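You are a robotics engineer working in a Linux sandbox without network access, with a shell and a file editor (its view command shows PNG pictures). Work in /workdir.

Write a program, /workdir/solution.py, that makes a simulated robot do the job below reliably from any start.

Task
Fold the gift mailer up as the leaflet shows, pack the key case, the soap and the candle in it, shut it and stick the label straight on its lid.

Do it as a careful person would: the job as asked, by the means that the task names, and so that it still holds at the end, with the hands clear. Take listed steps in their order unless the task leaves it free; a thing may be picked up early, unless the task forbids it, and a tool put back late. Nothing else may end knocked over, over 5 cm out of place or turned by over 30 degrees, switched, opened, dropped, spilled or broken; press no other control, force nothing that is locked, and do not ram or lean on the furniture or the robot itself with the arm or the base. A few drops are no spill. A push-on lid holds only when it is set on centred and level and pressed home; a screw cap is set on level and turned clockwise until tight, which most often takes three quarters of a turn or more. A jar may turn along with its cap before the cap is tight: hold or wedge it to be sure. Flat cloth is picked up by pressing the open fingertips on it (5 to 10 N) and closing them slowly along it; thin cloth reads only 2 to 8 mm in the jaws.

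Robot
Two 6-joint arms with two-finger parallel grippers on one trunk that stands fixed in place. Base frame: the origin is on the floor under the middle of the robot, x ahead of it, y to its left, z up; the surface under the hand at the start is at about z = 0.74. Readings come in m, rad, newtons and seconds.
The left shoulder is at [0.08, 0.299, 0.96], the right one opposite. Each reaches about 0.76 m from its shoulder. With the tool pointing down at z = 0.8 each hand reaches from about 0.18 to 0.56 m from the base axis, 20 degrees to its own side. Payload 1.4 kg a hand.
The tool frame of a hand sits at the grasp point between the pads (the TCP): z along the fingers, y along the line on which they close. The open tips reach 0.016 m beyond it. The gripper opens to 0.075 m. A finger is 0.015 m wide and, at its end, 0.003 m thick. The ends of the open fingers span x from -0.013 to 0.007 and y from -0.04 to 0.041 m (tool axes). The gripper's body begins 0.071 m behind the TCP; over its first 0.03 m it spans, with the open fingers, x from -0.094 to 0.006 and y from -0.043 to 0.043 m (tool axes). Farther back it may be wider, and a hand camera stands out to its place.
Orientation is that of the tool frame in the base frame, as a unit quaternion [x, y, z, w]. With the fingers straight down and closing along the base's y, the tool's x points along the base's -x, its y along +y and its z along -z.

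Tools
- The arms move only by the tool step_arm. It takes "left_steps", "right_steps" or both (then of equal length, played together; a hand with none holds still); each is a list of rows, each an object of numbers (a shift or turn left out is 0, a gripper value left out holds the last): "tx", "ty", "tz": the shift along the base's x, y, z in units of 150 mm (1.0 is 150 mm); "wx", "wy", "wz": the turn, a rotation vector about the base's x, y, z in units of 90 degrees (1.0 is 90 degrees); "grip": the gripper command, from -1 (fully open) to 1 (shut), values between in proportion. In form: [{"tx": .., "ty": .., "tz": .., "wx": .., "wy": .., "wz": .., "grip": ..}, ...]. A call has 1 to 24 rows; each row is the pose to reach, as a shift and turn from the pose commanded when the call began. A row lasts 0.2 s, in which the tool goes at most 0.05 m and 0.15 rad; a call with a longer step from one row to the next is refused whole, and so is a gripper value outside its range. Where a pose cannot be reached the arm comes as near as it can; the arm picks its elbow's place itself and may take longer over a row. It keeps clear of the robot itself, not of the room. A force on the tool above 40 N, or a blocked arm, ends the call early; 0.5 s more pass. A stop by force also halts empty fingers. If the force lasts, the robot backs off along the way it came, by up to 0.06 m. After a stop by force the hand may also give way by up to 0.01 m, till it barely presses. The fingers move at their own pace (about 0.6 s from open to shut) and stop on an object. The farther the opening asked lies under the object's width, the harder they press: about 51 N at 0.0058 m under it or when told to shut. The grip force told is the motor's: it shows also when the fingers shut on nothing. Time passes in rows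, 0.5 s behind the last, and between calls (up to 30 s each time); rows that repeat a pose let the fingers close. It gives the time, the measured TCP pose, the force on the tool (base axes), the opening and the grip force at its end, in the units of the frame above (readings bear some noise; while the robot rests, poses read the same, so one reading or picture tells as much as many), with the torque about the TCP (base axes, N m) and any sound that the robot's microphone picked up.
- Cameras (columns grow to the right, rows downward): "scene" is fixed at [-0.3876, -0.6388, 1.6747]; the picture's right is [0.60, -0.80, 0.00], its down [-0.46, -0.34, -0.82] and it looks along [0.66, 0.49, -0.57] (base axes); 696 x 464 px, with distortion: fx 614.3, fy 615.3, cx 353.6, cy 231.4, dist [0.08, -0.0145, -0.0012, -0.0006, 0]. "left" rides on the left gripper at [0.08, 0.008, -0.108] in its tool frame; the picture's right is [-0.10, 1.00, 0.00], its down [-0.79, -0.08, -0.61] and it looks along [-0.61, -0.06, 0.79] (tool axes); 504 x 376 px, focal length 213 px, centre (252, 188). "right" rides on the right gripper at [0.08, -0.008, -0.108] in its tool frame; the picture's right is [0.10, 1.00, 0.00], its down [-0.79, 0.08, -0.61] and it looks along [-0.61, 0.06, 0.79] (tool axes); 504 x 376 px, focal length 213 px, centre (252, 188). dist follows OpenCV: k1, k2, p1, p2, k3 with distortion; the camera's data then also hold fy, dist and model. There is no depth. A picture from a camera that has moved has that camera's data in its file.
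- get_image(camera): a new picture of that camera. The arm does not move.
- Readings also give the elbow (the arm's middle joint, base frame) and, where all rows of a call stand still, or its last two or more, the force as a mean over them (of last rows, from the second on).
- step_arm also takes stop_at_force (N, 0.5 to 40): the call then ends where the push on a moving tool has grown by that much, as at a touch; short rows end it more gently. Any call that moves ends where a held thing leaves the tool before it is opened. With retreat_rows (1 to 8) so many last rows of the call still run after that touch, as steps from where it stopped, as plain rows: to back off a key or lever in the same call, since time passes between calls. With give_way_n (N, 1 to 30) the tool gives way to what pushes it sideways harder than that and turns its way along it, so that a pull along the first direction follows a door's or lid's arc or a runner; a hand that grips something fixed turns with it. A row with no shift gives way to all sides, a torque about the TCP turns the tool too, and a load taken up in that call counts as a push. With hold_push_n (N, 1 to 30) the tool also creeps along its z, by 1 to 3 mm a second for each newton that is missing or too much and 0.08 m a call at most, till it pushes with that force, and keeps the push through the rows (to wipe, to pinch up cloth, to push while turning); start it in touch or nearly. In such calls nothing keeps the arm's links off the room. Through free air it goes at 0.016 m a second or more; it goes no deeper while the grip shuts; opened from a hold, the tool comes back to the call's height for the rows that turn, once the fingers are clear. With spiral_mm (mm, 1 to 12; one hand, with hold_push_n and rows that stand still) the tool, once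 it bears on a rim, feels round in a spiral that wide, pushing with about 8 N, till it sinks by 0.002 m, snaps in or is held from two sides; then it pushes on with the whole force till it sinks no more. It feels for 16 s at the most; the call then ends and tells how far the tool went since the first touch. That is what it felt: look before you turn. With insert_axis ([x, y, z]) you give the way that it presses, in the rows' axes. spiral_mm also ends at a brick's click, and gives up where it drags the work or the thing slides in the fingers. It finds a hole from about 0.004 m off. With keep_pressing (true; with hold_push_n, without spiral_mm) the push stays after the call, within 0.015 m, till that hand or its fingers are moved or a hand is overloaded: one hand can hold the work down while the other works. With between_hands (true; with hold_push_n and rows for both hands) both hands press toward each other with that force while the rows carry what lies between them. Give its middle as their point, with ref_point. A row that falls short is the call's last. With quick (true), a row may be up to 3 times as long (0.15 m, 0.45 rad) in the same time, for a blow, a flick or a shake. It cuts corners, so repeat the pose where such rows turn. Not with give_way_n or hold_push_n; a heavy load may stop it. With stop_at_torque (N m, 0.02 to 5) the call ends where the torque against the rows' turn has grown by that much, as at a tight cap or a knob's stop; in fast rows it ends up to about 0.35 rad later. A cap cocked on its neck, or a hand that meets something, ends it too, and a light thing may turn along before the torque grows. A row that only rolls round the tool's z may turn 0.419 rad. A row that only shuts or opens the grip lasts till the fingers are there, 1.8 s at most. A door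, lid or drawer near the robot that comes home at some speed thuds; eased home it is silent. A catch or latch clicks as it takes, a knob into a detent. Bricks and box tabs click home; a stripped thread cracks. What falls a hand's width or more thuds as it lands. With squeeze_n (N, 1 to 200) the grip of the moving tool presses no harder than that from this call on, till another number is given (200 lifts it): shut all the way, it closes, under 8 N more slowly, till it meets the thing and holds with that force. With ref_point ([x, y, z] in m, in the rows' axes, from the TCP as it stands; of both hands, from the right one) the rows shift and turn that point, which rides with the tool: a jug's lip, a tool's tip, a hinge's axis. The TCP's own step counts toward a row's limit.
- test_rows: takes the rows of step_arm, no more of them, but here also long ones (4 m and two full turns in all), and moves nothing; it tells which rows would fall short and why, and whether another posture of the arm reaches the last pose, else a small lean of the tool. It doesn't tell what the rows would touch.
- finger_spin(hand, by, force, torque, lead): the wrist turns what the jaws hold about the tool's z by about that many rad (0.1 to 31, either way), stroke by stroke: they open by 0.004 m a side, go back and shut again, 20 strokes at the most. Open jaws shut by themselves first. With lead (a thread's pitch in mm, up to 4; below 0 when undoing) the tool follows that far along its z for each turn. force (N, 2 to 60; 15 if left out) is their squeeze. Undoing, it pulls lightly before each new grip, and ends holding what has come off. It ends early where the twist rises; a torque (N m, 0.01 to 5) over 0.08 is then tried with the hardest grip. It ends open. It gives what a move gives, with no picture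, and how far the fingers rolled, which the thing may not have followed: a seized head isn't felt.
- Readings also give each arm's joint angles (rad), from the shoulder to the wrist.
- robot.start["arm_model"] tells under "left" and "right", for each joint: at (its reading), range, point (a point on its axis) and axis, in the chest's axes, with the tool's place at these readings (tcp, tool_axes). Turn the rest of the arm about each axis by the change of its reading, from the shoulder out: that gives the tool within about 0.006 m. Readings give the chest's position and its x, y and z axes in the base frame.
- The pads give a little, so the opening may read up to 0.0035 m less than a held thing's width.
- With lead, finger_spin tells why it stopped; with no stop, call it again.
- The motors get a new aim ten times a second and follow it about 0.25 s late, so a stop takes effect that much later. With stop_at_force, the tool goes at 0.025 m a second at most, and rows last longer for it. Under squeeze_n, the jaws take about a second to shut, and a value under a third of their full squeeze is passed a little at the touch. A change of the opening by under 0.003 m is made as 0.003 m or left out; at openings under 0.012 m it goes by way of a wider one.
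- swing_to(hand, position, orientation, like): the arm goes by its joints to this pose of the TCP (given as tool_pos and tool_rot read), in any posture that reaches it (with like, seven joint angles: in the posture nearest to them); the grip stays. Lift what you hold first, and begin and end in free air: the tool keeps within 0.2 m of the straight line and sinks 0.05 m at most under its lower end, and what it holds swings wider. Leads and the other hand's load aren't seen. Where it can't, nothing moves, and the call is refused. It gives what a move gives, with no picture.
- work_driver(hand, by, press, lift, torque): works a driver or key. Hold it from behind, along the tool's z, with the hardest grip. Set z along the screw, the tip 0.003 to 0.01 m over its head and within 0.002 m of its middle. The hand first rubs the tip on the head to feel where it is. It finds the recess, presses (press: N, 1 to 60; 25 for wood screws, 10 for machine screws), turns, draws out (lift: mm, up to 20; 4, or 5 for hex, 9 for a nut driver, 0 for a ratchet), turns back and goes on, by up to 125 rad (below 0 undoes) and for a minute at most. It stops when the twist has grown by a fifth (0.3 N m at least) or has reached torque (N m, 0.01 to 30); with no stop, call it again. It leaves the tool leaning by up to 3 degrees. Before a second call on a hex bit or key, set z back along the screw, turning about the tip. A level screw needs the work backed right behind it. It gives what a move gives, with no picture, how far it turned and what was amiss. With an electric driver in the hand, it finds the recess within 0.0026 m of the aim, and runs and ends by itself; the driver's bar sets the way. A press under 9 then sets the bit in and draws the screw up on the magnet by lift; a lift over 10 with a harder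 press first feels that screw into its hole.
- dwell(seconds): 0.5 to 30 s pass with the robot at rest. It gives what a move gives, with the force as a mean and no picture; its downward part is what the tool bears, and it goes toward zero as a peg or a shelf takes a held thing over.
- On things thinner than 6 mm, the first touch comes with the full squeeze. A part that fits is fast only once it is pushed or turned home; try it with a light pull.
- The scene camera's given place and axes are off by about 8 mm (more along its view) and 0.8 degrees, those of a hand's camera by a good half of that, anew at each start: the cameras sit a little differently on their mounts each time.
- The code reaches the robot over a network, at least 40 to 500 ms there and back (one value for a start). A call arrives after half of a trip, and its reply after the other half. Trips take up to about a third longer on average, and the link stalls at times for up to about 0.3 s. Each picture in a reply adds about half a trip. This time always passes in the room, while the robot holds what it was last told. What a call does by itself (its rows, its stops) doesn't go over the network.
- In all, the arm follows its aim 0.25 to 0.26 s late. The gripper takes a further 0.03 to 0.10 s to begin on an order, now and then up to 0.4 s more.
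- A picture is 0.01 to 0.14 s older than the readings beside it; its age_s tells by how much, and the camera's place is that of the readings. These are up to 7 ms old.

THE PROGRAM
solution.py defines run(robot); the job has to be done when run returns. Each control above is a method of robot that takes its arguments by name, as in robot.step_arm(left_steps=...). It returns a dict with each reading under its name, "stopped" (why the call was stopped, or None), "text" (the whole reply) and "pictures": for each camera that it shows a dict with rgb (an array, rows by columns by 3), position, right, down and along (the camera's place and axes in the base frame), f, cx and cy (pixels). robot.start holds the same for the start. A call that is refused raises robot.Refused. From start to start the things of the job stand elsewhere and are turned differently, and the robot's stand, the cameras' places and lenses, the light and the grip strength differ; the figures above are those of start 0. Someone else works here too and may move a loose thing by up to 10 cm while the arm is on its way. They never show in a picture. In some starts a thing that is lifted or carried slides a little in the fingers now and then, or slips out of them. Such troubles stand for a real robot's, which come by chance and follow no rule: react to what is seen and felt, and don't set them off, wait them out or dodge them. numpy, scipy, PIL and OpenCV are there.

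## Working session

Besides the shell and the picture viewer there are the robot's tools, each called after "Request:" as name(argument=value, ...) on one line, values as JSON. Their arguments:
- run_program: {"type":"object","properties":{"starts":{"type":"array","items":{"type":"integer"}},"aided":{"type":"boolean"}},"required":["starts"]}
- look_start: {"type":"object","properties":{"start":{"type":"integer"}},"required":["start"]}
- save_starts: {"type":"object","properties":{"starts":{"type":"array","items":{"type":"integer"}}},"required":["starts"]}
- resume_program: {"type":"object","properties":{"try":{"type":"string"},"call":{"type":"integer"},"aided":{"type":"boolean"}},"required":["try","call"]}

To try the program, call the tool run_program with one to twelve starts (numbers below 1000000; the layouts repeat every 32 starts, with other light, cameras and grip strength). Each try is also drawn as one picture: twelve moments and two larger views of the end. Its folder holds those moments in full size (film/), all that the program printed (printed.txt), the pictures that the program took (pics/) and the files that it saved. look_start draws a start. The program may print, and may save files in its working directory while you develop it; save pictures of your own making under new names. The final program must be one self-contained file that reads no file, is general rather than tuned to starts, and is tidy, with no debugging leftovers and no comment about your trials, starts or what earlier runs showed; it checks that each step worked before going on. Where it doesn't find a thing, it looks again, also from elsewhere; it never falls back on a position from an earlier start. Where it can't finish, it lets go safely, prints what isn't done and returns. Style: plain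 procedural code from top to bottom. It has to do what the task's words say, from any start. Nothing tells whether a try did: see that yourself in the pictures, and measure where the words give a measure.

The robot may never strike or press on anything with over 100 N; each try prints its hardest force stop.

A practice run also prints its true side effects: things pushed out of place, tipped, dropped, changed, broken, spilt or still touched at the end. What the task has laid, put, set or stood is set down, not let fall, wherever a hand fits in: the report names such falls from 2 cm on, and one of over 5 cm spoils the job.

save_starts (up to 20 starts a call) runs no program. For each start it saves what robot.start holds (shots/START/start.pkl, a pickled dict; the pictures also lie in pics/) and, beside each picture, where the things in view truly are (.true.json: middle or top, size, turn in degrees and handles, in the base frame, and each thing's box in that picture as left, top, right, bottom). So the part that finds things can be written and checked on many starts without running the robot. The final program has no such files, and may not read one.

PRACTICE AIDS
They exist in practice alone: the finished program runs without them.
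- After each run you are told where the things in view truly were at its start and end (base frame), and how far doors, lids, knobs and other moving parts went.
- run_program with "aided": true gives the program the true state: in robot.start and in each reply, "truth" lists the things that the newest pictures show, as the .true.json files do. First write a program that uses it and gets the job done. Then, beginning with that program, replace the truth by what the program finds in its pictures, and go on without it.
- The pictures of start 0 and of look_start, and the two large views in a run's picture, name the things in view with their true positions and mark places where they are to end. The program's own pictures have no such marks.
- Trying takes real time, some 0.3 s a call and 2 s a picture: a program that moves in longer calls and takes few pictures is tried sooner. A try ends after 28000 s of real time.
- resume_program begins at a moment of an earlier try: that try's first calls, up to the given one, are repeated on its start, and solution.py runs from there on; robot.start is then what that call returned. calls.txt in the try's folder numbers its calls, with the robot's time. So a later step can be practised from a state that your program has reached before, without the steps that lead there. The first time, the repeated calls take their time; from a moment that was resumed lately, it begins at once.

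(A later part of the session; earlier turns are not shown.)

```bash
cd /workdir && ls && wc -l src/*.py && cat tools/b.sh && cat tools/dry.py && cat tools/stubs.py
```

```text
__pycache__
pics
runs
shots
solution.py
src
start0
tmp
tools
   223 src/a.py
   301 src/b.py
    27 src/box.py
   201 src/c.py
   172 src/calib.py
   387 src/d.py
    77 src/dev.py
   195 src/e.py
   112 src/f.py
   192 src/g.py
   177 src/h.py
    40 src/i.py
    68 src/kin.py
   122 src/mot.py
   102 src/mot0.py
     4 src/p.py
    17 src/p1.py
    20 src/p2.py
    15 src/p3.py
     1 src/saved.py
    86 src/vis0.py
  2539 total
#!/bin/bash
# build solution.py for development: parts + dev + saved + probe
cd /workdir/src; cat a.py b.py c.py d.py $(ls e.py f.py g.py h.py i.py 2>/dev/null) dev.py saved.py ${1:-p.py} > ../solution.py; cd ..; python3 -m py_compile solution.py && echo built
"""dry.py [layouts...]: run solution.py's probe on a kinematic stand-in, and report reach and clearance."""
import os; os.environ.update(OMP_NUM_THREADS="1",OPENBLAS_NUM_THREADS="1")
import sys; sys.path.insert(0,'/workdir/tools')
import body, common, numpy as np, inspect, io, contextlib, pickle, os, collections
from scipy.spatial.transform import Rotation as Rot
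BOX=float(os.environ.get('BOX',0));FING=os.environ.get('FING');SRC=open('/workdir/solution.py').read();src=SRC.split('\n')
TH=pickle.load(open('/workdir/tmp/TH.pkl','rb'))
FOOT=[.64,.68,.76,.73,.68,.735,.66,.73,.70,.72,.73,.80,.78,.78,.78,.645,.735,.80,.735,.71,.755,.66,.715,.70,.78,.645,.765,.76,.765,.765,.665,.785]
REP=collections.defaultdict(list)
def one(N):
    g={};exec(compile(SRC,'solution.py','exec'),g);S=g['state'];t=TH[N];A,inv=g['apply'],g['inv']
    LAB=g['raised'](g['on_table'](*t['label']['centre'][:2],t['label']['yaw']),75);F=inv(LAB@g['offset'](0,26,-37.5))
    def say(kind,val,note=''): REP[(line(),kind)].append((val,N,note))
    def now():
        r={'stopped':None,'text':'','truth':[],'time':0}
        for s,T in S['aim'].items():
            h=g['NAME'][s];r.update({h+'_tool_pos':T[:3,3],h+'_tool_rot':Rot.from_matrix(T[:3,:3]).as_quat(),h+'_opening':max(S['jaws'][s]/1000,0.002),h+'_wrist_force':np.zeros(3)})
        return r
    def line():
        f=sys._getframe()
        while f.f_code.co_filename!='solution.py' or f.f_code.co_name in('play','move','go','travel','set_jaws','settle','feel_down','steer','look','expect_held','expect_standing'): f=f.f_back
        return f.f_lineno
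    def room(tag,P):
        d=1000*np.linalg.norm(np.maximum(0,abs(A(F,P))-(0.06,0.059,0.0375)),axis=1).min()
        if d<20 and 'label' not in src[line()-1] and not S.get('at label'): say(tag+' feeder',d)
        k=abs(P[:,1]-0.03)<0.25
        if k.any():
            d=1000*(FOOT[N]+0.35*(P[k,2]-0.74)-P[k,0]).min()
            if d<15: say(tag+' leaflet',d)
    def play(paths,**o):
        S['heard']+='click'
        for s,p in paths.items():
            sl=[body.slack(s,T) for T,_ in p];k=int(np.argmin(sl))
            if sl[k]<0.06: say(f'{s} slack',sl[k],body.reach(s,p[k][0]))
            for a,b in zip([S['aim'][s]]+[k[0] for k in p],[k[0] for k in p]):
                d,a=g['distance'](a,b)
                if d>0.05 or a>0.15: say('LONG ROW',-max(d/0.05,a/0.15));break
        n=len(next(iter(paths.values())));best=(999,);body.belief.update(g['belief'])
        for i in sorted({*range(0,n,3),n-1}):
            T={s:paths[s][i] if s in paths else (S['aim'][s],S['jaws'][s]) for s in(-1,1)}
            C={s:body.cloud(s,g['true_tool'](s,g['inverse'](s,T[s][0])),round(T[s][1]/1000,2)) for s in T}
            if np.linalg.norm(T[-1][0][:3,3]-T[1][0][:3,3])<0.4: best=min(best,body.vs_hand(*C.values()))
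            for s in paths:
                room(str(s),np.vstack(list(C[s].values())))
                if BOX:
                    for k,v in body.vs_box(C[s],g['bends'](),BOX).items():
                        if k[:3]!='tip' and (k[:2] not in('f+','f-') or FING): say(f'{s}{k}',v)
        if best[0]<25: say('hands',*best)
        for s,p in paths.items(): S['aim'][s],S['jaws'][s]=p[-1]
        S['now']=now()
    def look(*a):
        T=np.array(list(g['panel_poses'](g['bends']()).values()))[g['RIM_PANEL']]
        room('card',A(g['box'](),np.einsum('nij,nj->ni',T[:,:3,:2],g['RIM'][:,:2])+T[:,:3,3]));return True
    class R:
        start=None;Refused=KeyError
        def dwell(s,**k): return now()
        def swing_to(s,**k): return now()
    g.update(play=play,Spy=lambda r:r)
    def see_gift(pic,name,c,span,floor=0):
        G=S['gifts'].get(name);return G if G is not None else g['on_table'](*t[name]['centre'][:2],t[name]['yaw'])
    g['see_gift']=see_gift;g['see_label']=lambda pic,L,span,*a,**k:LAB if span>100 else L if span>8 else None
    for n in 'lt gt picture save tell ang brief align'.split(): g[n]=lambda *a,**k:{'score':1}
    for n in 'holds_gift card_in fit_box fit_blank'.split(): g[n]=lambda *a,**k:True
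    g['find_box']=g['look']=g['find_blank']=look
    r0=g['restore'];tl=g['take_label']
    def restore(robot):
        r0(robot);S['now']=now();S.setdefault('leaflet',FOOT[N])
    def begin(robot):
        S['robot']=robot;S['aim']={s:g['parked'](s) for s in(-1,1)};S['now']=now()
    def survey():
        g['expect_box'](common.true_flat(list(t.values())),1,1);S['leaflet']=FOOT[N];S['table edge']=A(g['box'](),g['RIM'][:,:3]*(1,1,0))[:,0].min()
    def take_label():
        S['at label']=1;r=tl();S['at label']=0;return r
    g.update(restore=restore,begin=begin,survey=survey,take_label=take_label)
    g["true_state"]=lambda:(None,{})
    exec(open('/workdir/tools/stubs.py').read(),g)
    try:
        with contextlib.redirect_stdout(io.StringIO()): g['run'].inner(R())
    except Exception as e:
        import traceback;REP[([f.lineno for f in traceback.extract_tb(e.__traceback__) if f.filename=='solution.py' and f.name not in('play','move','go','travel','command_for','<listcomp>')][-1],'EXC')].append((0,N,repr(e)[:90]))
def job(N): REP.clear();one(N);return dict(REP)
if __name__=='__main__':
    import multiprocessing as mp
    Ns=[int(a) for a in sys.argv[1:]] or range(32);ALL=collections.defaultdict(list)
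    for r in mp.Pool(2).map(job,Ns,1):
        for k,v in r.items(): ALL[k]+=v
    for (l,kind),v in sorted(ALL.items()):
        v.sort();L=list(dict.fromkeys(k[1] for k in v));print(l,kind,'%.2f'%v[0][0],v[0][2],L[:6],len(L),'|',src[l-1].strip()[:70])
    print('dry done')
DEV["tf"]["tuck"]=120
def turn_blank():
    if off_goal(spot(box()), heading(box()), 0): expect_box(on_table(0.36,0.04,-90),1,1)
_fw=fold_wing
def fold_wing(s):
    expect_bend("lid",0,1);expect_bend("back",88,1);expect_box(on_table(*box()[:2,3],yaw_of(box())),1,1);_fw(s)
_op=opening
def opening(s):
    import sys; return 6 if sys._getframe(1).f_code.co_name=="fold_wing" else _op(s)

ear_stands=lambda *a:True
def clear_hands(): pass
class Trouble2(Exception): pass
```

```bash
cd /workdir && cat src/a.py src/b.py
```

```text
"""Folds a gift mailer, packs three gifts in it, shuts it and labels it, with two arms.

Poses are 4x4 matrices in metres.  Places on the mailer are told in millimetres in its own frame:
x to its right, y toward the lid, z up.  The side s is +1 for the right and -1 for the left.
"""
import heapq
import re

import cv2
import numpy as np
from scipy import ndimage
from scipy.spatial.transform import Rotation

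# ---------------------------------------------------------------- geometry

EX, EY, EZ = np.eye(3)
TABLE = 0.74


def unit(v):
    v = np.asarray(v, float)
    return v / np.linalg.norm(v)


def sincos(deg):
    return np.sin(np.radians(deg)), np.cos(np.radians(deg))


def rot(axis, deg):
    return cv2.Rodrigues(unit(axis) * np.radians(deg))[0]


def pose(p, R=np.eye(3)):
    T = np.eye(4)
    T[:3, :3], T[:3, 3] = R, p
    return T


def inv(T):
    return pose(-T[:3, :3].T @ T[:3, 3], T[:3, :3].T)


def apply(T, points):
    return np.asarray(points, float) @ T[:3, :3].T + T[:3, 3]


def frame(z, x):
    z = unit(z)
    x = unit(x - z * (x @ z))
    return np.column_stack([x, np.cross(z, x), z])


def twist(v):
    return pose(v[:3], cv2.Rodrigues(np.asarray(v[3:], float))[0])


def untwist(T):
    return np.r_[T[:3, 3], Rotation.from_matrix(T[:3, :3]).as_rotvec()]


def offset(x, y, z):
    return pose(np.array([x, y, z]) / 1000)


def about(point, axis, deg):
    """A turn about an axis through a point (mm)."""
    R, p = rot(axis, deg), np.array(point) / 1000
    return pose(p - R @ p, R)


def on_table(x, y, yaw):
    return pose([x, y, TABLE], rot(EZ, yaw))


def yaw_of(T):
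    return np.degrees(np.arctan2(T[1, 0], T[0, 0]))


def wrap(deg, period=360):
    return (deg + period / 2) % period - period / 2


def between(A, B, t):
    turn = Rotation.from_matrix(B[:3, :3] @ A[:3, :3].T).as_rotvec()
    return pose(A[:3, 3] + t * (B[:3, 3] - A[:3, 3]), cv2.Rodrigues(turn * t)[0] @ A[:3, :3])


def distance(A, B):
    d = untwist(inv(A) @ B)
    return np.linalg.norm(d[:3]), np.linalg.norm(d[3:])


# ---------------------------------------------------------------- the arms

LEFT, RIGHT = -1, 1
NAME = {LEFT: "left", RIGHT: "right"}
Q_LOW = np.array([-2.583, -1.536, 0.035, -1.536, 0.035, -2.059])
Q_HIGH = np.array([3.019, 2.059, 3.054, 1.536, 3.107, 2.059])
Q_REF = np.array([0, 0, np.pi / 2, 0, np.pi / 2, 0])
TIP = np.array([0.001, 0, 0.016])
WRIST = np.array([-0.044, 0, -0.1663])


def foot(s):
    return np.array([0.06, -0.3 * s, 0.96])


def forward(s, q):
    """The tool's pose at these joint angles, and a point on each joint's axis with its direction."""
    points = foot(s) + [(0, 0, 0), (0.02, 0, 0), (0.02, 0, 0.264), (0.265, 0, 0.324), (0.339, 0, 0.324), (0.339, 0, 0.324)]
    axes = np.array([s * EZ, EY, EY, EY, -s * EZ, s * EX])
    T = np.eye(4)
    for i in range(6):
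        points[i], axes[i] = apply(T, points[i]), T[:3, :3] @ axes[i]
        R = cv2.Rodrigues(axes[i] * (q[i] - Q_REF[i]))[0]
        T = pose(points[i] - R @ points[i], R) @ T
    return T @ pose(foot(s) + [0.5053, 0, 0.28], frame(EX, -EZ)), points, axes


def inverse(s, T):
    """The joint angles for a tool pose, or None if it is too far."""
    x, z, w = T[:3, 0], T[:3, 2], apply(T, WRIST) - foot(s)
    yaw = np.arctan2(w[1], w[0])
    out = np.array([np.cos(yaw), np.sin(yaw), 0])
    bend = np.arcsin(np.clip(z @ np.cross(EZ, out), -1, 1))
    pitch = np.pi / 2 - np.arctan2(z @ out, -z[2])
    r, h = np.hypot(w[0], w[1]) - 0.02 - 0.074 * np.cos(pitch), w[2] + 0.074 * np.sin(pitch)
    upper, fore, d = 0.264, np.hypot(0.245, 0.06), np.hypot(r, h)
    c = (upper ** 2 + d ** 2 - fore ** 2) / (2 * upper * d)
    if abs(c) > 1:
        return None
    shoulder = np.arctan2(r, h) - np.arccos(c)
    slope = np.arctan2(upper * np.cos(shoulder) - h, r - upper * np.sin(shoulder)) + np.arctan2(0.06, 0.245)
    x0 = -np.sin(pitch) * out - np.cos(pitch) * EZ
    roll = np.arctan2(np.cross(x0, x) @ z, x0 @ x)
    return np.array([s * yaw, shoulder, slope - shoulder + np.pi / 2, pitch - slope, np.pi / 2 - s * bend, s * roll])


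def slack(s, T):
    """About how far (rad) the arm is from its limits and from the robot's platform in this pose."""
    q = inverse(s, T)
    if q is None:
        return -1.0
    wrist, eye = apply(T, [WRIST, (0.08, 0, -0.108)])
    return min((q - Q_LOW).min(), (Q_HIGH - q).min(), q[2] - 0.35, 8 * (wrist[0] - 0.205), 8 * max(eye[0] - 0.19, eye[2] - 0.93))


def weight_torques(s, q):
    T, P, A = forward(s, q)
    at = np.array([(P[1] + P[2]) / 2, (P[2] + P[3]) / 2, 0.3 * P[3] + 0.7 * P[4], *apply(T, [(-0.044, 0, -0.15), (-0.04, 0, -0.085)])])
    weights = 9.81 * np.array([1.47, 0.98, 0.47, 0.4, 0.7])
    levers = np.array([0 * EZ] + [weights[i - 1:] @ (at[i - 1:] - P[i]) for i in range(1, 6)])
    return levers[:, 0] * A[:, 1] - levers[:, 1] * A[:, 0]


# ---------------------------------------------------------------- the mailer's shape

CARD = 0.0026
# Each panel of the flat blank: its parent, the crease's distance from the middle, its outline.
PANELS = {
    "base": (None, None, [(88.2, -51.5), (88.2, 51.5), (-88.2, 51.5), (-88.2, -51.5)]),
    "front": ("base", (0, -51.5), [(85, -120.4), (85, -51.5), (-85, -51.5), (-85, -120.4)]),
    "back": ("base", (0, 51.5), [(85, 51.5), (85, 120.4), (-85, 120.4), (-85, 51.5)]),
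    "lid": ("back", (0, 120.4), [(77.5, 120.4), (77.5, 220), (-77.5, 220), (-77.5, 120.4)]),
    "tuck": ("lid", (0, 220), [(72.2, 220), (72.2, 263.4), (67.6, 275.7), (55.3, 283.2),
                               (-55.3, 283.2), (-67.6, 275.7), (-72.2, 263.4), (-72.2, 220)]),
}
for side, word in NAME.items():
    for part, parent, crease, outline in (
            (" front ear", "front", 85, [(85, -118.6), (107.6, -116.9), (132.2, -102.5), (132.2, -58), (130, -53), (85, -53)]),
            (" back ear", "back", 85, [(85, 53), (130, 53), (132.2, 58), (132.2, 102.5), (107.6, 116.9), (85, 118.6)]),
            (" outer", "base", 88.2, [(88.2, -52.3), (157.3, -52.3), (157.3, 52.3), (88.2, 52.3)]),
            (" top", word + " outer", 157.3, [(157.3, -48.8), (164.1, -48.8), (164.1, 48.8), (157.3, 48.8)]),
            (" inner", word + " top", 164.1, [(164.1, -48.6), (231.5, -45.7), (231.5, 45.7), (164.1, 48.6)]),
            (" wing", "lid", 77.5, [(77.5, 123.2), (91.6, 126.6), (106.2, 133.8), (122.3, 147.7), (136.8, 166.5),
                                    (136.8, 192.7), (77.5, 213.8)])):
        PANELS[word + part] = (parent, (crease * side, 0), [(x * side, y) for x, y in outline[::side]])
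CREASES = list(PANELS)[1:]
OUTLINES = [np.array(outline) / 1000 for _, _, outline in PANELS.values()]


def bend(name, deg):
    """The turn of a panel about its own crease."""
    x, y = PANELS[name][1]
    return about((x, y, 1.4), (y, -x, 0), deg)


def panel_poses(bends):
    """Where the flat coordinates of each panel lie in the mailer's frame when the creases have these angles."""
    out = {"base": np.eye(4)}
    for name in CREASES:
        out[name] = out[PANELS[name][0]] @ bend(name, bends.get(name, 0))
    return out


def hangs_from(name, crease):
    return name == crease or (name != "base" and hangs_from(PANELS[name][0], crease))


def inside(outline, xy):
    edge, to = np.roll(outline, -1, 0) - outline, xy[:, None] - outline
    return (edge[:, 0] * to[..., 1] - edge[:, 1] * to[..., 0] > -2e-5).all(1)


def rim_samples():
    """Rows of x, y, tangent, panel number and whether the edge is a cut one, every 4 mm round each panel."""
    rows = []
    for k, (name, outline) in enumerate(zip(PANELS, OUTLINES)):
        kin = [o for other, o in zip(PANELS, OUTLINES) if name == PANELS[other][0] or other == PANELS[name][0]]
        for a, b in zip(outline, np.roll(outline, -1, 0)):
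            n, t = int(np.linalg.norm(b - a) / 0.004) - 1, unit(b - a)
            for p in a + np.outer((np.arange(n) + 1) / (n + 1), b - a):
                notch = (name == "front" and np.hypot(p[0], p[1] + 0.12) < 0.014) or (abs(p[0]) > 0.231 and abs(p[1]) < 0.011)
                if not notch:
                    beyond = p + 0.002 * np.array([[t[1], -t[0]]])
                    rows.append([*p, *t, k, not any(inside(o, beyond)[0] for o in kin)])
    return np.array(rows)


RIM = rim_samples()
RIM_PANEL = RIM[:, 4].astype(int)
RIM_MOVES = np.array([[hangs_from(name, crease) for crease in CREASES] for name in PANELS])[RIM_PANEL]


# ---------------------------------------------------------------- what the robot believes

# One Kalman filter holds each arm's errors (joint offsets, camera mount, sag, foot), the scene camera's
# error, the mailer's pose (as a small change of belief["box"]) and the angles of its creases.
PART = {LEFT: np.arange(24), RIGHT: np.arange(24, 48), "scene": np.arange(48, 54), "box": np.arange(54, 60),
        "bends": np.arange(60, 60 + len(CREASES))}
ARM_MEAN = np.r_[np.zeros(12), 0, 0.0006, 0.0001, 0.002, 0.001, 0, 0.0016, 0, -0.0013, 0, -0.008, 0]
ARM_SPREAD = np.r_[0.02, 0.02, 0.02, 0.035, 0.03, 0.04, 0.003, 0.003, 0.005, 0.006, 0.006, 0.006,
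                   1e-5, 0.0004, 0.0008, 0.002, 0.002, 1e-5, 0.005, 0.003, 0.002, 0.009, 0.005, 0.001]
JOINT_PLAY = np.array([0.002, 0.001, 0.001, 0.002, 0.003, 0.004])
belief = {"x": np.r_[ARM_MEAN, ARM_MEAN, np.zeros(12 + len(CREASES))],
          "P": np.diag(np.r_[ARM_SPREAD, ARM_SPREAD, 0.008, 0.008, 0.014, 0.01, 0.01, 0.01, np.full(6 + len(CREASES), 1e-3)] ** 2),
          "box": np.eye(4), "mount": {}}


def forget(index, mean, spread):
    belief["x"][index] = mean
    belief["P"][index, :] = belief["P"][:, index] = 0
    belief["P"][index, index] = np.square(spread)


def expect_box(B, mm, deg, lying=True):
    """Believe that the mailer is at B, give or take so much; when lying, flat on the table."""
    rise, tilt = (0.3, 0.2) if lying else (mm, deg)
    belief["box"] = on_table(B[0, 3], B[1, 3], yaw_of(B)) if lying else B
    forget(PART["box"], 0, np.r_[np.array([mm, mm, rise]) / 1000, np.radians([tilt, tilt, deg])])


def expect_bend(name, deg, spread):
    forget(PART["bends"][CREASES.index(name)], np.radians(deg), np.radians(spread))


def box(x=None):
    return belief["box"] @ twist((belief["x"] if x is None else x)[PART["box"]])


def bends(x=None):
    return dict(zip(CREASES, np.degrees((belief["x"] if x is None else x)[PART["bends"]])))


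def doubt(name):
    i = PART["bends"][CREASES.index(name)]
    return np.degrees(np.sqrt(belief["P"][i, i]))


def panel(name):
    return box() @ panel_poses(bends())[name]


def foot_error(s, errors):
    return pose(foot(s)) @ twist(errors[18:24]) @ pose(-foot(s))


def true_tool(s, q, x=None):
    errors = (belief["x"] if x is None else x)[PART[s]]
    return foot_error(s, errors) @ forward(s, q + errors[:6] + errors[12:18] * weight_torques(s, q))[0]


def motor_angles(s, T):
    errors = belief["x"][PART[s]]
    q = inverse(s, inv(foot_error(s, errors)) @ T)
    return None if q is None else q - errors[:6] - errors[12:18] * weight_torques(s, q)


def kalman(J, miss, R):
    gain = belief["P"] @ J.T @ np.linalg.inv(J @ belief["P"] @ J.T + R)
    belief["x"] = belief["x"] + gain @ miss
    P = belief["P"] - gain @ J @ belief["P"]
    belief["P"] = (P + P.T) / 2


# ---------------------------------------------------------------- pictures

def prepare(source, raw, readings):
    """A picture with its arm's angles and with maps of how teal each pixel is."""
    pic = dict(raw, source=source)
    if source != "scene":
        pic["q"] = np.delete(readings[NAME[source] + "_joint angles"], 2)
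    r, g, b = cv2.split(cv2.GaussianBlur(pic["rgb"].astype(np.float32), (0, 0), 0.6))
    cool = 0.6 * g + 0.4 * b
    pic["cool"] = cool - r
    pic["teal"] = (cool - r) / (cool + r + 10)
    pic["teal"][(pic["teal"] > 0) & ((b > 1.35 * g + 4) | (b < 0.55 * g - 4))] = 0
    dark = cv2.dilate(r, np.ones((3, 3))) < 0.42 * np.median(r[pic["teal"] < -0.1])
    pic["teal"][dark] = np.maximum(pic["teal"][dark], -0.05)
    return pic


def given_camera(pic):
    return pose(pic["position"], frame(pic["along"], np.array(pic["right"])))


def camera(pic, x=None):
    x, source = belief["x"] if x is None else x, pic["source"]
    if source == "scene":
        return given_camera(pic) @ twist(x[PART[source]])
    return true_tool(source, pic["q"], x) @ belief["mount"][source] @ twist(x[PART[source]][6:12])


def project(pic, C, points):
    v = apply(inv(C), points)
    x, y = v[..., 0] / np.maximum(v[..., 2], 1e-3), v[..., 1] / np.maximum(v[..., 2], 1e-3)
    if "dist" in pic:
        k1, k2, p1, p2, k3 = pic["dist"]
        r2 = np.minimum(x * x + y * y, 1.5)
        g = 1 + r2 * (k1 + r2 * (k2 + r2 * k3))
        x, y = x * g + 2 * p1 * x * y + p2 * (r2 + 2 * x * x), y * g + p1 * (r2 + 2 * y * y) + 2 * p2 * x * y
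    return np.stack([x * pic["f"] + pic["cx"], y * pic.get("fy", pic["f"]) + pic["cy"]], -1)


def sample(image, uv, fill=np.nan):
    return ndimage.map_coordinates(image, [uv[..., 1], uv[..., 0]], order=1, cval=fill)


def across(pic, C, points, tangents):
    """Where points of a line show in the picture, and the line's normal there."""
    uv = project(pic, C, points)
    t = project(pic, C, points + tangents * 1e-3) - uv
    t /= np.linalg.norm(t, axis=1)[:, None] + 1e-12
    return uv, np.c_[-t[:, 1], t[:, 0]]


def top_view(pic, image, xs, ys, z):
    """The picture as a map of the level plane at height z."""
    C, (X, Y) = camera(pic), np.meshgrid(xs, ys, indexing="ij")
    points = np.dstack([X, Y, np.full_like(X, z)])
    return np.where(apply(inv(C), points)[..., 2] > 0.03, sample(image, project(pic, C, points)), np.nan)


def camera_slopes(pic, C, points, normals):
    """How far points move along their normals in the picture for a small twist of the camera."""
    uv = project(pic, C, points)
    return np.stack([((project(pic, C @ twist(e * 1e-5), points) - uv) * normals).sum(1) / 1e-5 for e in np.eye(6)], 1)


def fit_mount(s, pics):
    """Find how a hand's camera sits, from the outline of its open fingers, which stays colourless in all pictures."""
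    finger = np.array([(6.1, 56.9, -40.1), (6.7, 44.6, -12.5), (7.2, 40.8, 6.4), (5.7, 40.2, 15.9), (5.0, 37.8, 15.9),
                       (-5.2, 37.7, 16.1), (-18.8, 38.1, 3.5), (-34.3, 38.7, -17.7)]) / 1000
    points, tangents = [], []
    for sign in (1, -1):
        corners = finger * [1, sign, 1]
        for a, b, n in zip(corners, corners[1:], (8, 8, 8, 2, 3, 8, 8)):
            points += [a + (b - a) * (i + 0.5) / n for i in range(n)]
            tangents += [unit(b - a) * sign] * n
    points, tangents = np.array(points), np.array(tangents)
    pic, colour, C = pics[0], np.mean([np.abs(p["cool"]) for p in pics], 0), belief["mount"][s]
    uv, normals = across(pic, C, points, tangents)
    shifts = np.mgrid[-18:19, -18:19].reshape(2, -1).T
    step = sample(colour, uv + shifts[:, None] + 3 * normals, 0) - sample(colour, uv + shifts[:, None] - 3 * normals, 0)
    m = np.r_[-shifts[np.clip(step, -15, 15).sum(1).argmax()] * 0.15 / pic["f"], 0, 0, 0, 0]
    prior = 1 / ARM_SPREAD[6:12] ** 2
    for reach in (5, 4, 3, 2.5):
        uv, normals = across(pic, C @ twist(m), points, tangents)
        v = sample(colour, uv[:, None] + np.linspace(-reach, reach, 21)[:, None] * normals[:, None], 0)
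        low, high = v[:, :2].mean(1), v[:, -2:].mean(1)
        off = (0.5 - np.clip((v - low[:, None]) / (high - low + 1e-6)[:, None], 0, 1).mean(1)) * 2.1 * reach
        w = ((high > low + 12) & (low < 0.45 * high)) / (1 + (3 * off / reach) ** 2)
        J = camera_slopes(pic, C @ twist(m), points, normals)
        H = J.T @ (J * w[:, None]) + np.diag(prior)
        m = m + np.linalg.solve(H, J.T @ (w * off) - prior * m)
    if w.sum() < 30:
        return False
    i = PART[s][6:12]
    belief["x"][i], belief["P"][np.ix_(i, i)] = m, np.linalg.inv(H)
    return True


def match_blank(pics, centre, span, yaws):
    """The pose of the flat blank that covers the most teal, and the share of its area that is seen to be teal."""
    cell, n, m = 0.004, 75, int(span / 0.004)
    steps = cell * np.arange(-n - m, n + m + 1)
    maps = [top_view(pic, pic["teal"], centre[0] + steps, centre[1] + steps, TABLE + CARD) for pic in pics]
    vote = np.clip(sum((t > 0.12) * 1.0 - (t < -0.1) for t in maps), -1, 1).astype(np.float32)
    best, share = None, -1
    for yaw in yaws:
        shape = np.zeros((2 * n + 1, 2 * n + 1), np.float32)
        for outline in OUTLINES:
            corners = (outline @ rot(EZ, yaw)[:2, :2].T / cell + n)[:, ::-1]
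            cv2.fillConvexPoly(shape, np.round(corners * 8).astype(np.int32), 1, shift=3)
        score = cv2.matchTemplate(vote, shape, cv2.TM_CCORR) / shape.sum()
        if score.max() > share:
            i, j = np.unravel_index(score.argmax(), score.shape)
            best, share = on_table(centre[0] + (i - m) * cell, centre[1] + (j - m) * cell, yaw), score.max()
    return best, share


def match_box(pics):
    """The pose, within 0.14 m and 45 degrees of the believed one, in which the folded mailer covers the most teal."""
    points = np.vstack([apply(T, np.c_[0.3 * outline.mean(0) + 0.7 * outline, np.zeros(len(outline))])
                        for T, outline in zip(panel_poses(bends()).values(), OUTLINES)]
                       + [apply(T, np.c_[0.97 * RIM[RIM_PANEL == k][::4, :2] + 0.03 * OUTLINES[k].mean(0), 0 * RIM[RIM_PANEL == k][::4, 0]])
                          for k, T in enumerate(panel_poses(bends()).values())])
    best = np.array([*box()[:2, 3], yaw_of(box())])
    for step in (0.014, 0.004):
        shifts = step * np.c_[np.mgrid[-10:11, -10:11].reshape(2, -1).T, np.zeros(441)]
        yaws, scores = best[2] + 600 * step * np.arange(-5, 6), []
        for yaw in yaws:
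            at = apply(on_table(*best[:2], yaw), points) + shifts[:, None]
            teal = [sample(pic["teal"], project(pic, camera(pic), at), 0) for pic in pics]
            scores.append(sum((t > 0.12) * 1.0 - 2 * (t < -0.1) for t in teal).sum(1))
        k, i = np.unravel_index(np.argmax(scores), np.shape(scores))
        best = np.array([*(best[:2] + shifts[i, :2]), yaws[k]])
    return on_table(*best)


def card_hit(poses, eye, points):
    """For the ray to each point, the share of the way at which it meets each panel (inf if it misses)."""
    hits = np.full((len(points), len(poses)), np.inf)
    for k, (T, outline) in enumerate(zip(poses, OUTLINES)):
        start, way = apply(inv(T), eye), (points - eye) @ T[:3, :3]
        t = (CARD / 2 - start[2]) / (way[:, 2] + 1e-12)
        hits[:, k] = np.where((t > 0) & inside(outline, start[:2] + t[:, None] * way[:, :2]), t, np.inf)
    return hits


def seen_rim(pic, C, angles):
    """The rim points of the faces that a camera sees, with the card's cut edge or the room next to them."""
    poses = np.array(list(panel_poses(dict(zip(CREASES, np.degrees(angles)))).values()))
    R, eye = poses[RIM_PANEL, :3, :3], C[:3, 3]
    middle = np.einsum("nij,nj->ni", R, np.c_[RIM[:, :2], np.full(len(RIM), CARD / 2)]) + poses[RIM_PANEL, :3, 3]
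    tangents = np.einsum("nij,nj->ni", R[..., :2], RIM[:, 2:4])
    facing = ((eye - middle) * R[..., 2]).sum(1) / np.linalg.norm(eye - middle, axis=1)
    half = np.sign(facing)[:, None] * R[..., 2] * CARD / 2
    points = middle + half
    uv, normals = across(pic, C, points, tangents * np.sign(facing)[:, None])
    depth = apply(inv(C), points)[:, 2]
    keep = (abs(facing) > 0.12) & (depth > 0.03) & (uv > 0).all(1) & (uv < pic["teal"].shape[::-1]).all(1)
    outward = normals @ C[:3, :2].T * (depth / pic["f"])[:, None]
    cut_width = ((project(pic, C, middle - half) - uv) * normals).sum(1) * RIM[:, 5]
    others = RIM_PANEL[keep, None] != np.arange(len(poses))
    within = np.where(others, card_hit(poses, eye, (points - 2 * outward)[keep]), np.inf).min(1)
    beyond = np.where(others, card_hit(poses, eye, (points + 3 * outward)[keep]), np.inf).min(1)
    good = (within > 1) & (np.isinf(beyond) | ((beyond > 1 + 0.006 / depth[keep]) & (cut_width[keep] > 2)))
    index = np.flatnonzero(keep)[good]
    J = np.zeros((len(index), len(CREASES)))
    for k, name in enumerate(CREASES):
        (x, y), T = PANELS[name][1], poses[k + 1]
        swing = np.cross(T[:3, :3] @ unit((y, -x, 0)), points[index] - apply(T, (x / 1000, y / 1000, CARD / 2)))
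        J[:, k] = RIM_MOVES[index, k] * ((project(pic, C, points[index] + 1e-5 * swing) - uv[index]) * normals[index]).sum(1) / 1e-5
    J = np.c_[camera_slopes(pic, C, points[index], normals[index]), J]
    return uv[index], normals[index], J, np.isinf(beyond[good]), index


def find_edges(pic, uv, normals, reach, against_room):
    """How far along each normal the teal ends, whether such an end was found, and whether the view is free there."""
    s, k = np.arange(-reach - 3, reach + 3.01, 0.5), 5
    at = uv[:, None] + s[:, None] * normals[:, None]
    teal, cool = sample(pic["teal"], at), np.nan_to_num(sample(pic["cool"], at))
    drop = np.nan_to_num(teal[:, k - 2:-k - 2] - teal[:, k + 2:len(s) - k + 2])
    ends = np.where(against_room[:, None], teal[:, 2 * k:] < -0.1, (teal[:, k + 2:len(s) - k + 2] < 0.1) & (drop > 0.15) & (reach < 10))
    score = np.where((teal[:, :-2 * k] > 0.12) & ends, drop * (1 - 0.4 * abs(s[k:-k]) / reach), 0)
    j = score.argmax(1) + k
    run = cool[np.arange(len(uv))[:, None], j[:, None] + np.arange(-k, k + 1)]
    run = np.minimum.accumulate(run, axis=1)
    high, low = run[:, :2].mean(1), run[:, -1]
    off = s[j] - 2.75 + 0.5 * np.clip((run - low[:, None]) / (high - low + 1e-6)[:, None], 0, 1).sum(1)
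    free = ((teal[:, [0, -1]] > 0.12) | (teal[:, [0, -1]] < -0.1)).all(1)
    return off, score.max(1) > 0.03, free


def fit_box(pic, start=None):
    """Fit the mailer's outline to a picture and update the belief.  Gives the share of the outline that fits."""
    def view(x):
        return inv(box(x)) @ camera(pic, x)
    C0, angles, n = view(belief["x"]), belief["x"][PART["bends"]], 6 + len(CREASES)
    link, noise = np.zeros((n, len(belief["x"]))), np.diag(np.r_[[2e-4] * 3, [5e-4] * 3, [0.004] * len(CREASES)] ** 2)
    link[6:, PART["bends"]] = np.eye(len(CREASES))
    for i in np.r_[PART[pic["source"]], PART["box"]]:
        link[:6, i] = untwist(inv(C0) @ view(belief["x"] + 1e-5 * (np.arange(len(belief["x"])) == i))) / 1e-5
    if pic["source"] != "scene":
        play = link[:, PART[pic["source"]][:6]] * JOINT_PLAY
        noise += play @ play.T
    spread = link @ belief["P"] @ link.T + noise
    prior, m = np.linalg.inv(spread), np.zeros(n)
    if start is not None:
        m[:6] = untwist(inv(C0) @ inv(start) @ camera(pic))
    for limit in (40, 30, 20, 14, 9, 6, 4, 3, 3):
        uv, normals, J, against_room, index = seen_rim(pic, C0 @ twist(m[:6]), angles + m[6:])
        if len(uv) < 20:
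            return 0
        unsure = np.sqrt(((J @ spread) * J).sum(1))
        reach = int(min(limit, 4 + 3 * np.percentile(unsure, 80)))
        off, found, free = find_edges(pic, uv, normals, reach, against_room)
        found &= abs(off) < 3 + 3.5 * unsure
        scale, d = max(0.6, reach / 4), np.zeros(n)
        for _ in range(6):
            w = found / (1 + ((off - J @ d) / scale) ** 2)
            H = J.T @ (J * w[:, None]) / scale ** 2
            d = np.linalg.solve(H + prior, J.T @ (w * off) / scale ** 2 - prior @ m)
        m = m + d
    fits = found & (abs(off - J @ d) < 1.5)
    share = fits.sum() / max(1, (fits | (free & against_room)).sum())
    pic["fit"] = (uv, fits, free, index, m @ prior @ m)
    if fits.sum() < 20 or share < 0.5:
        return 0
    R = np.linalg.inv(H / 2 + 1e-4 * prior)
    kalman(link, m + R @ prior @ m / 2, R + noise)
    return share
```

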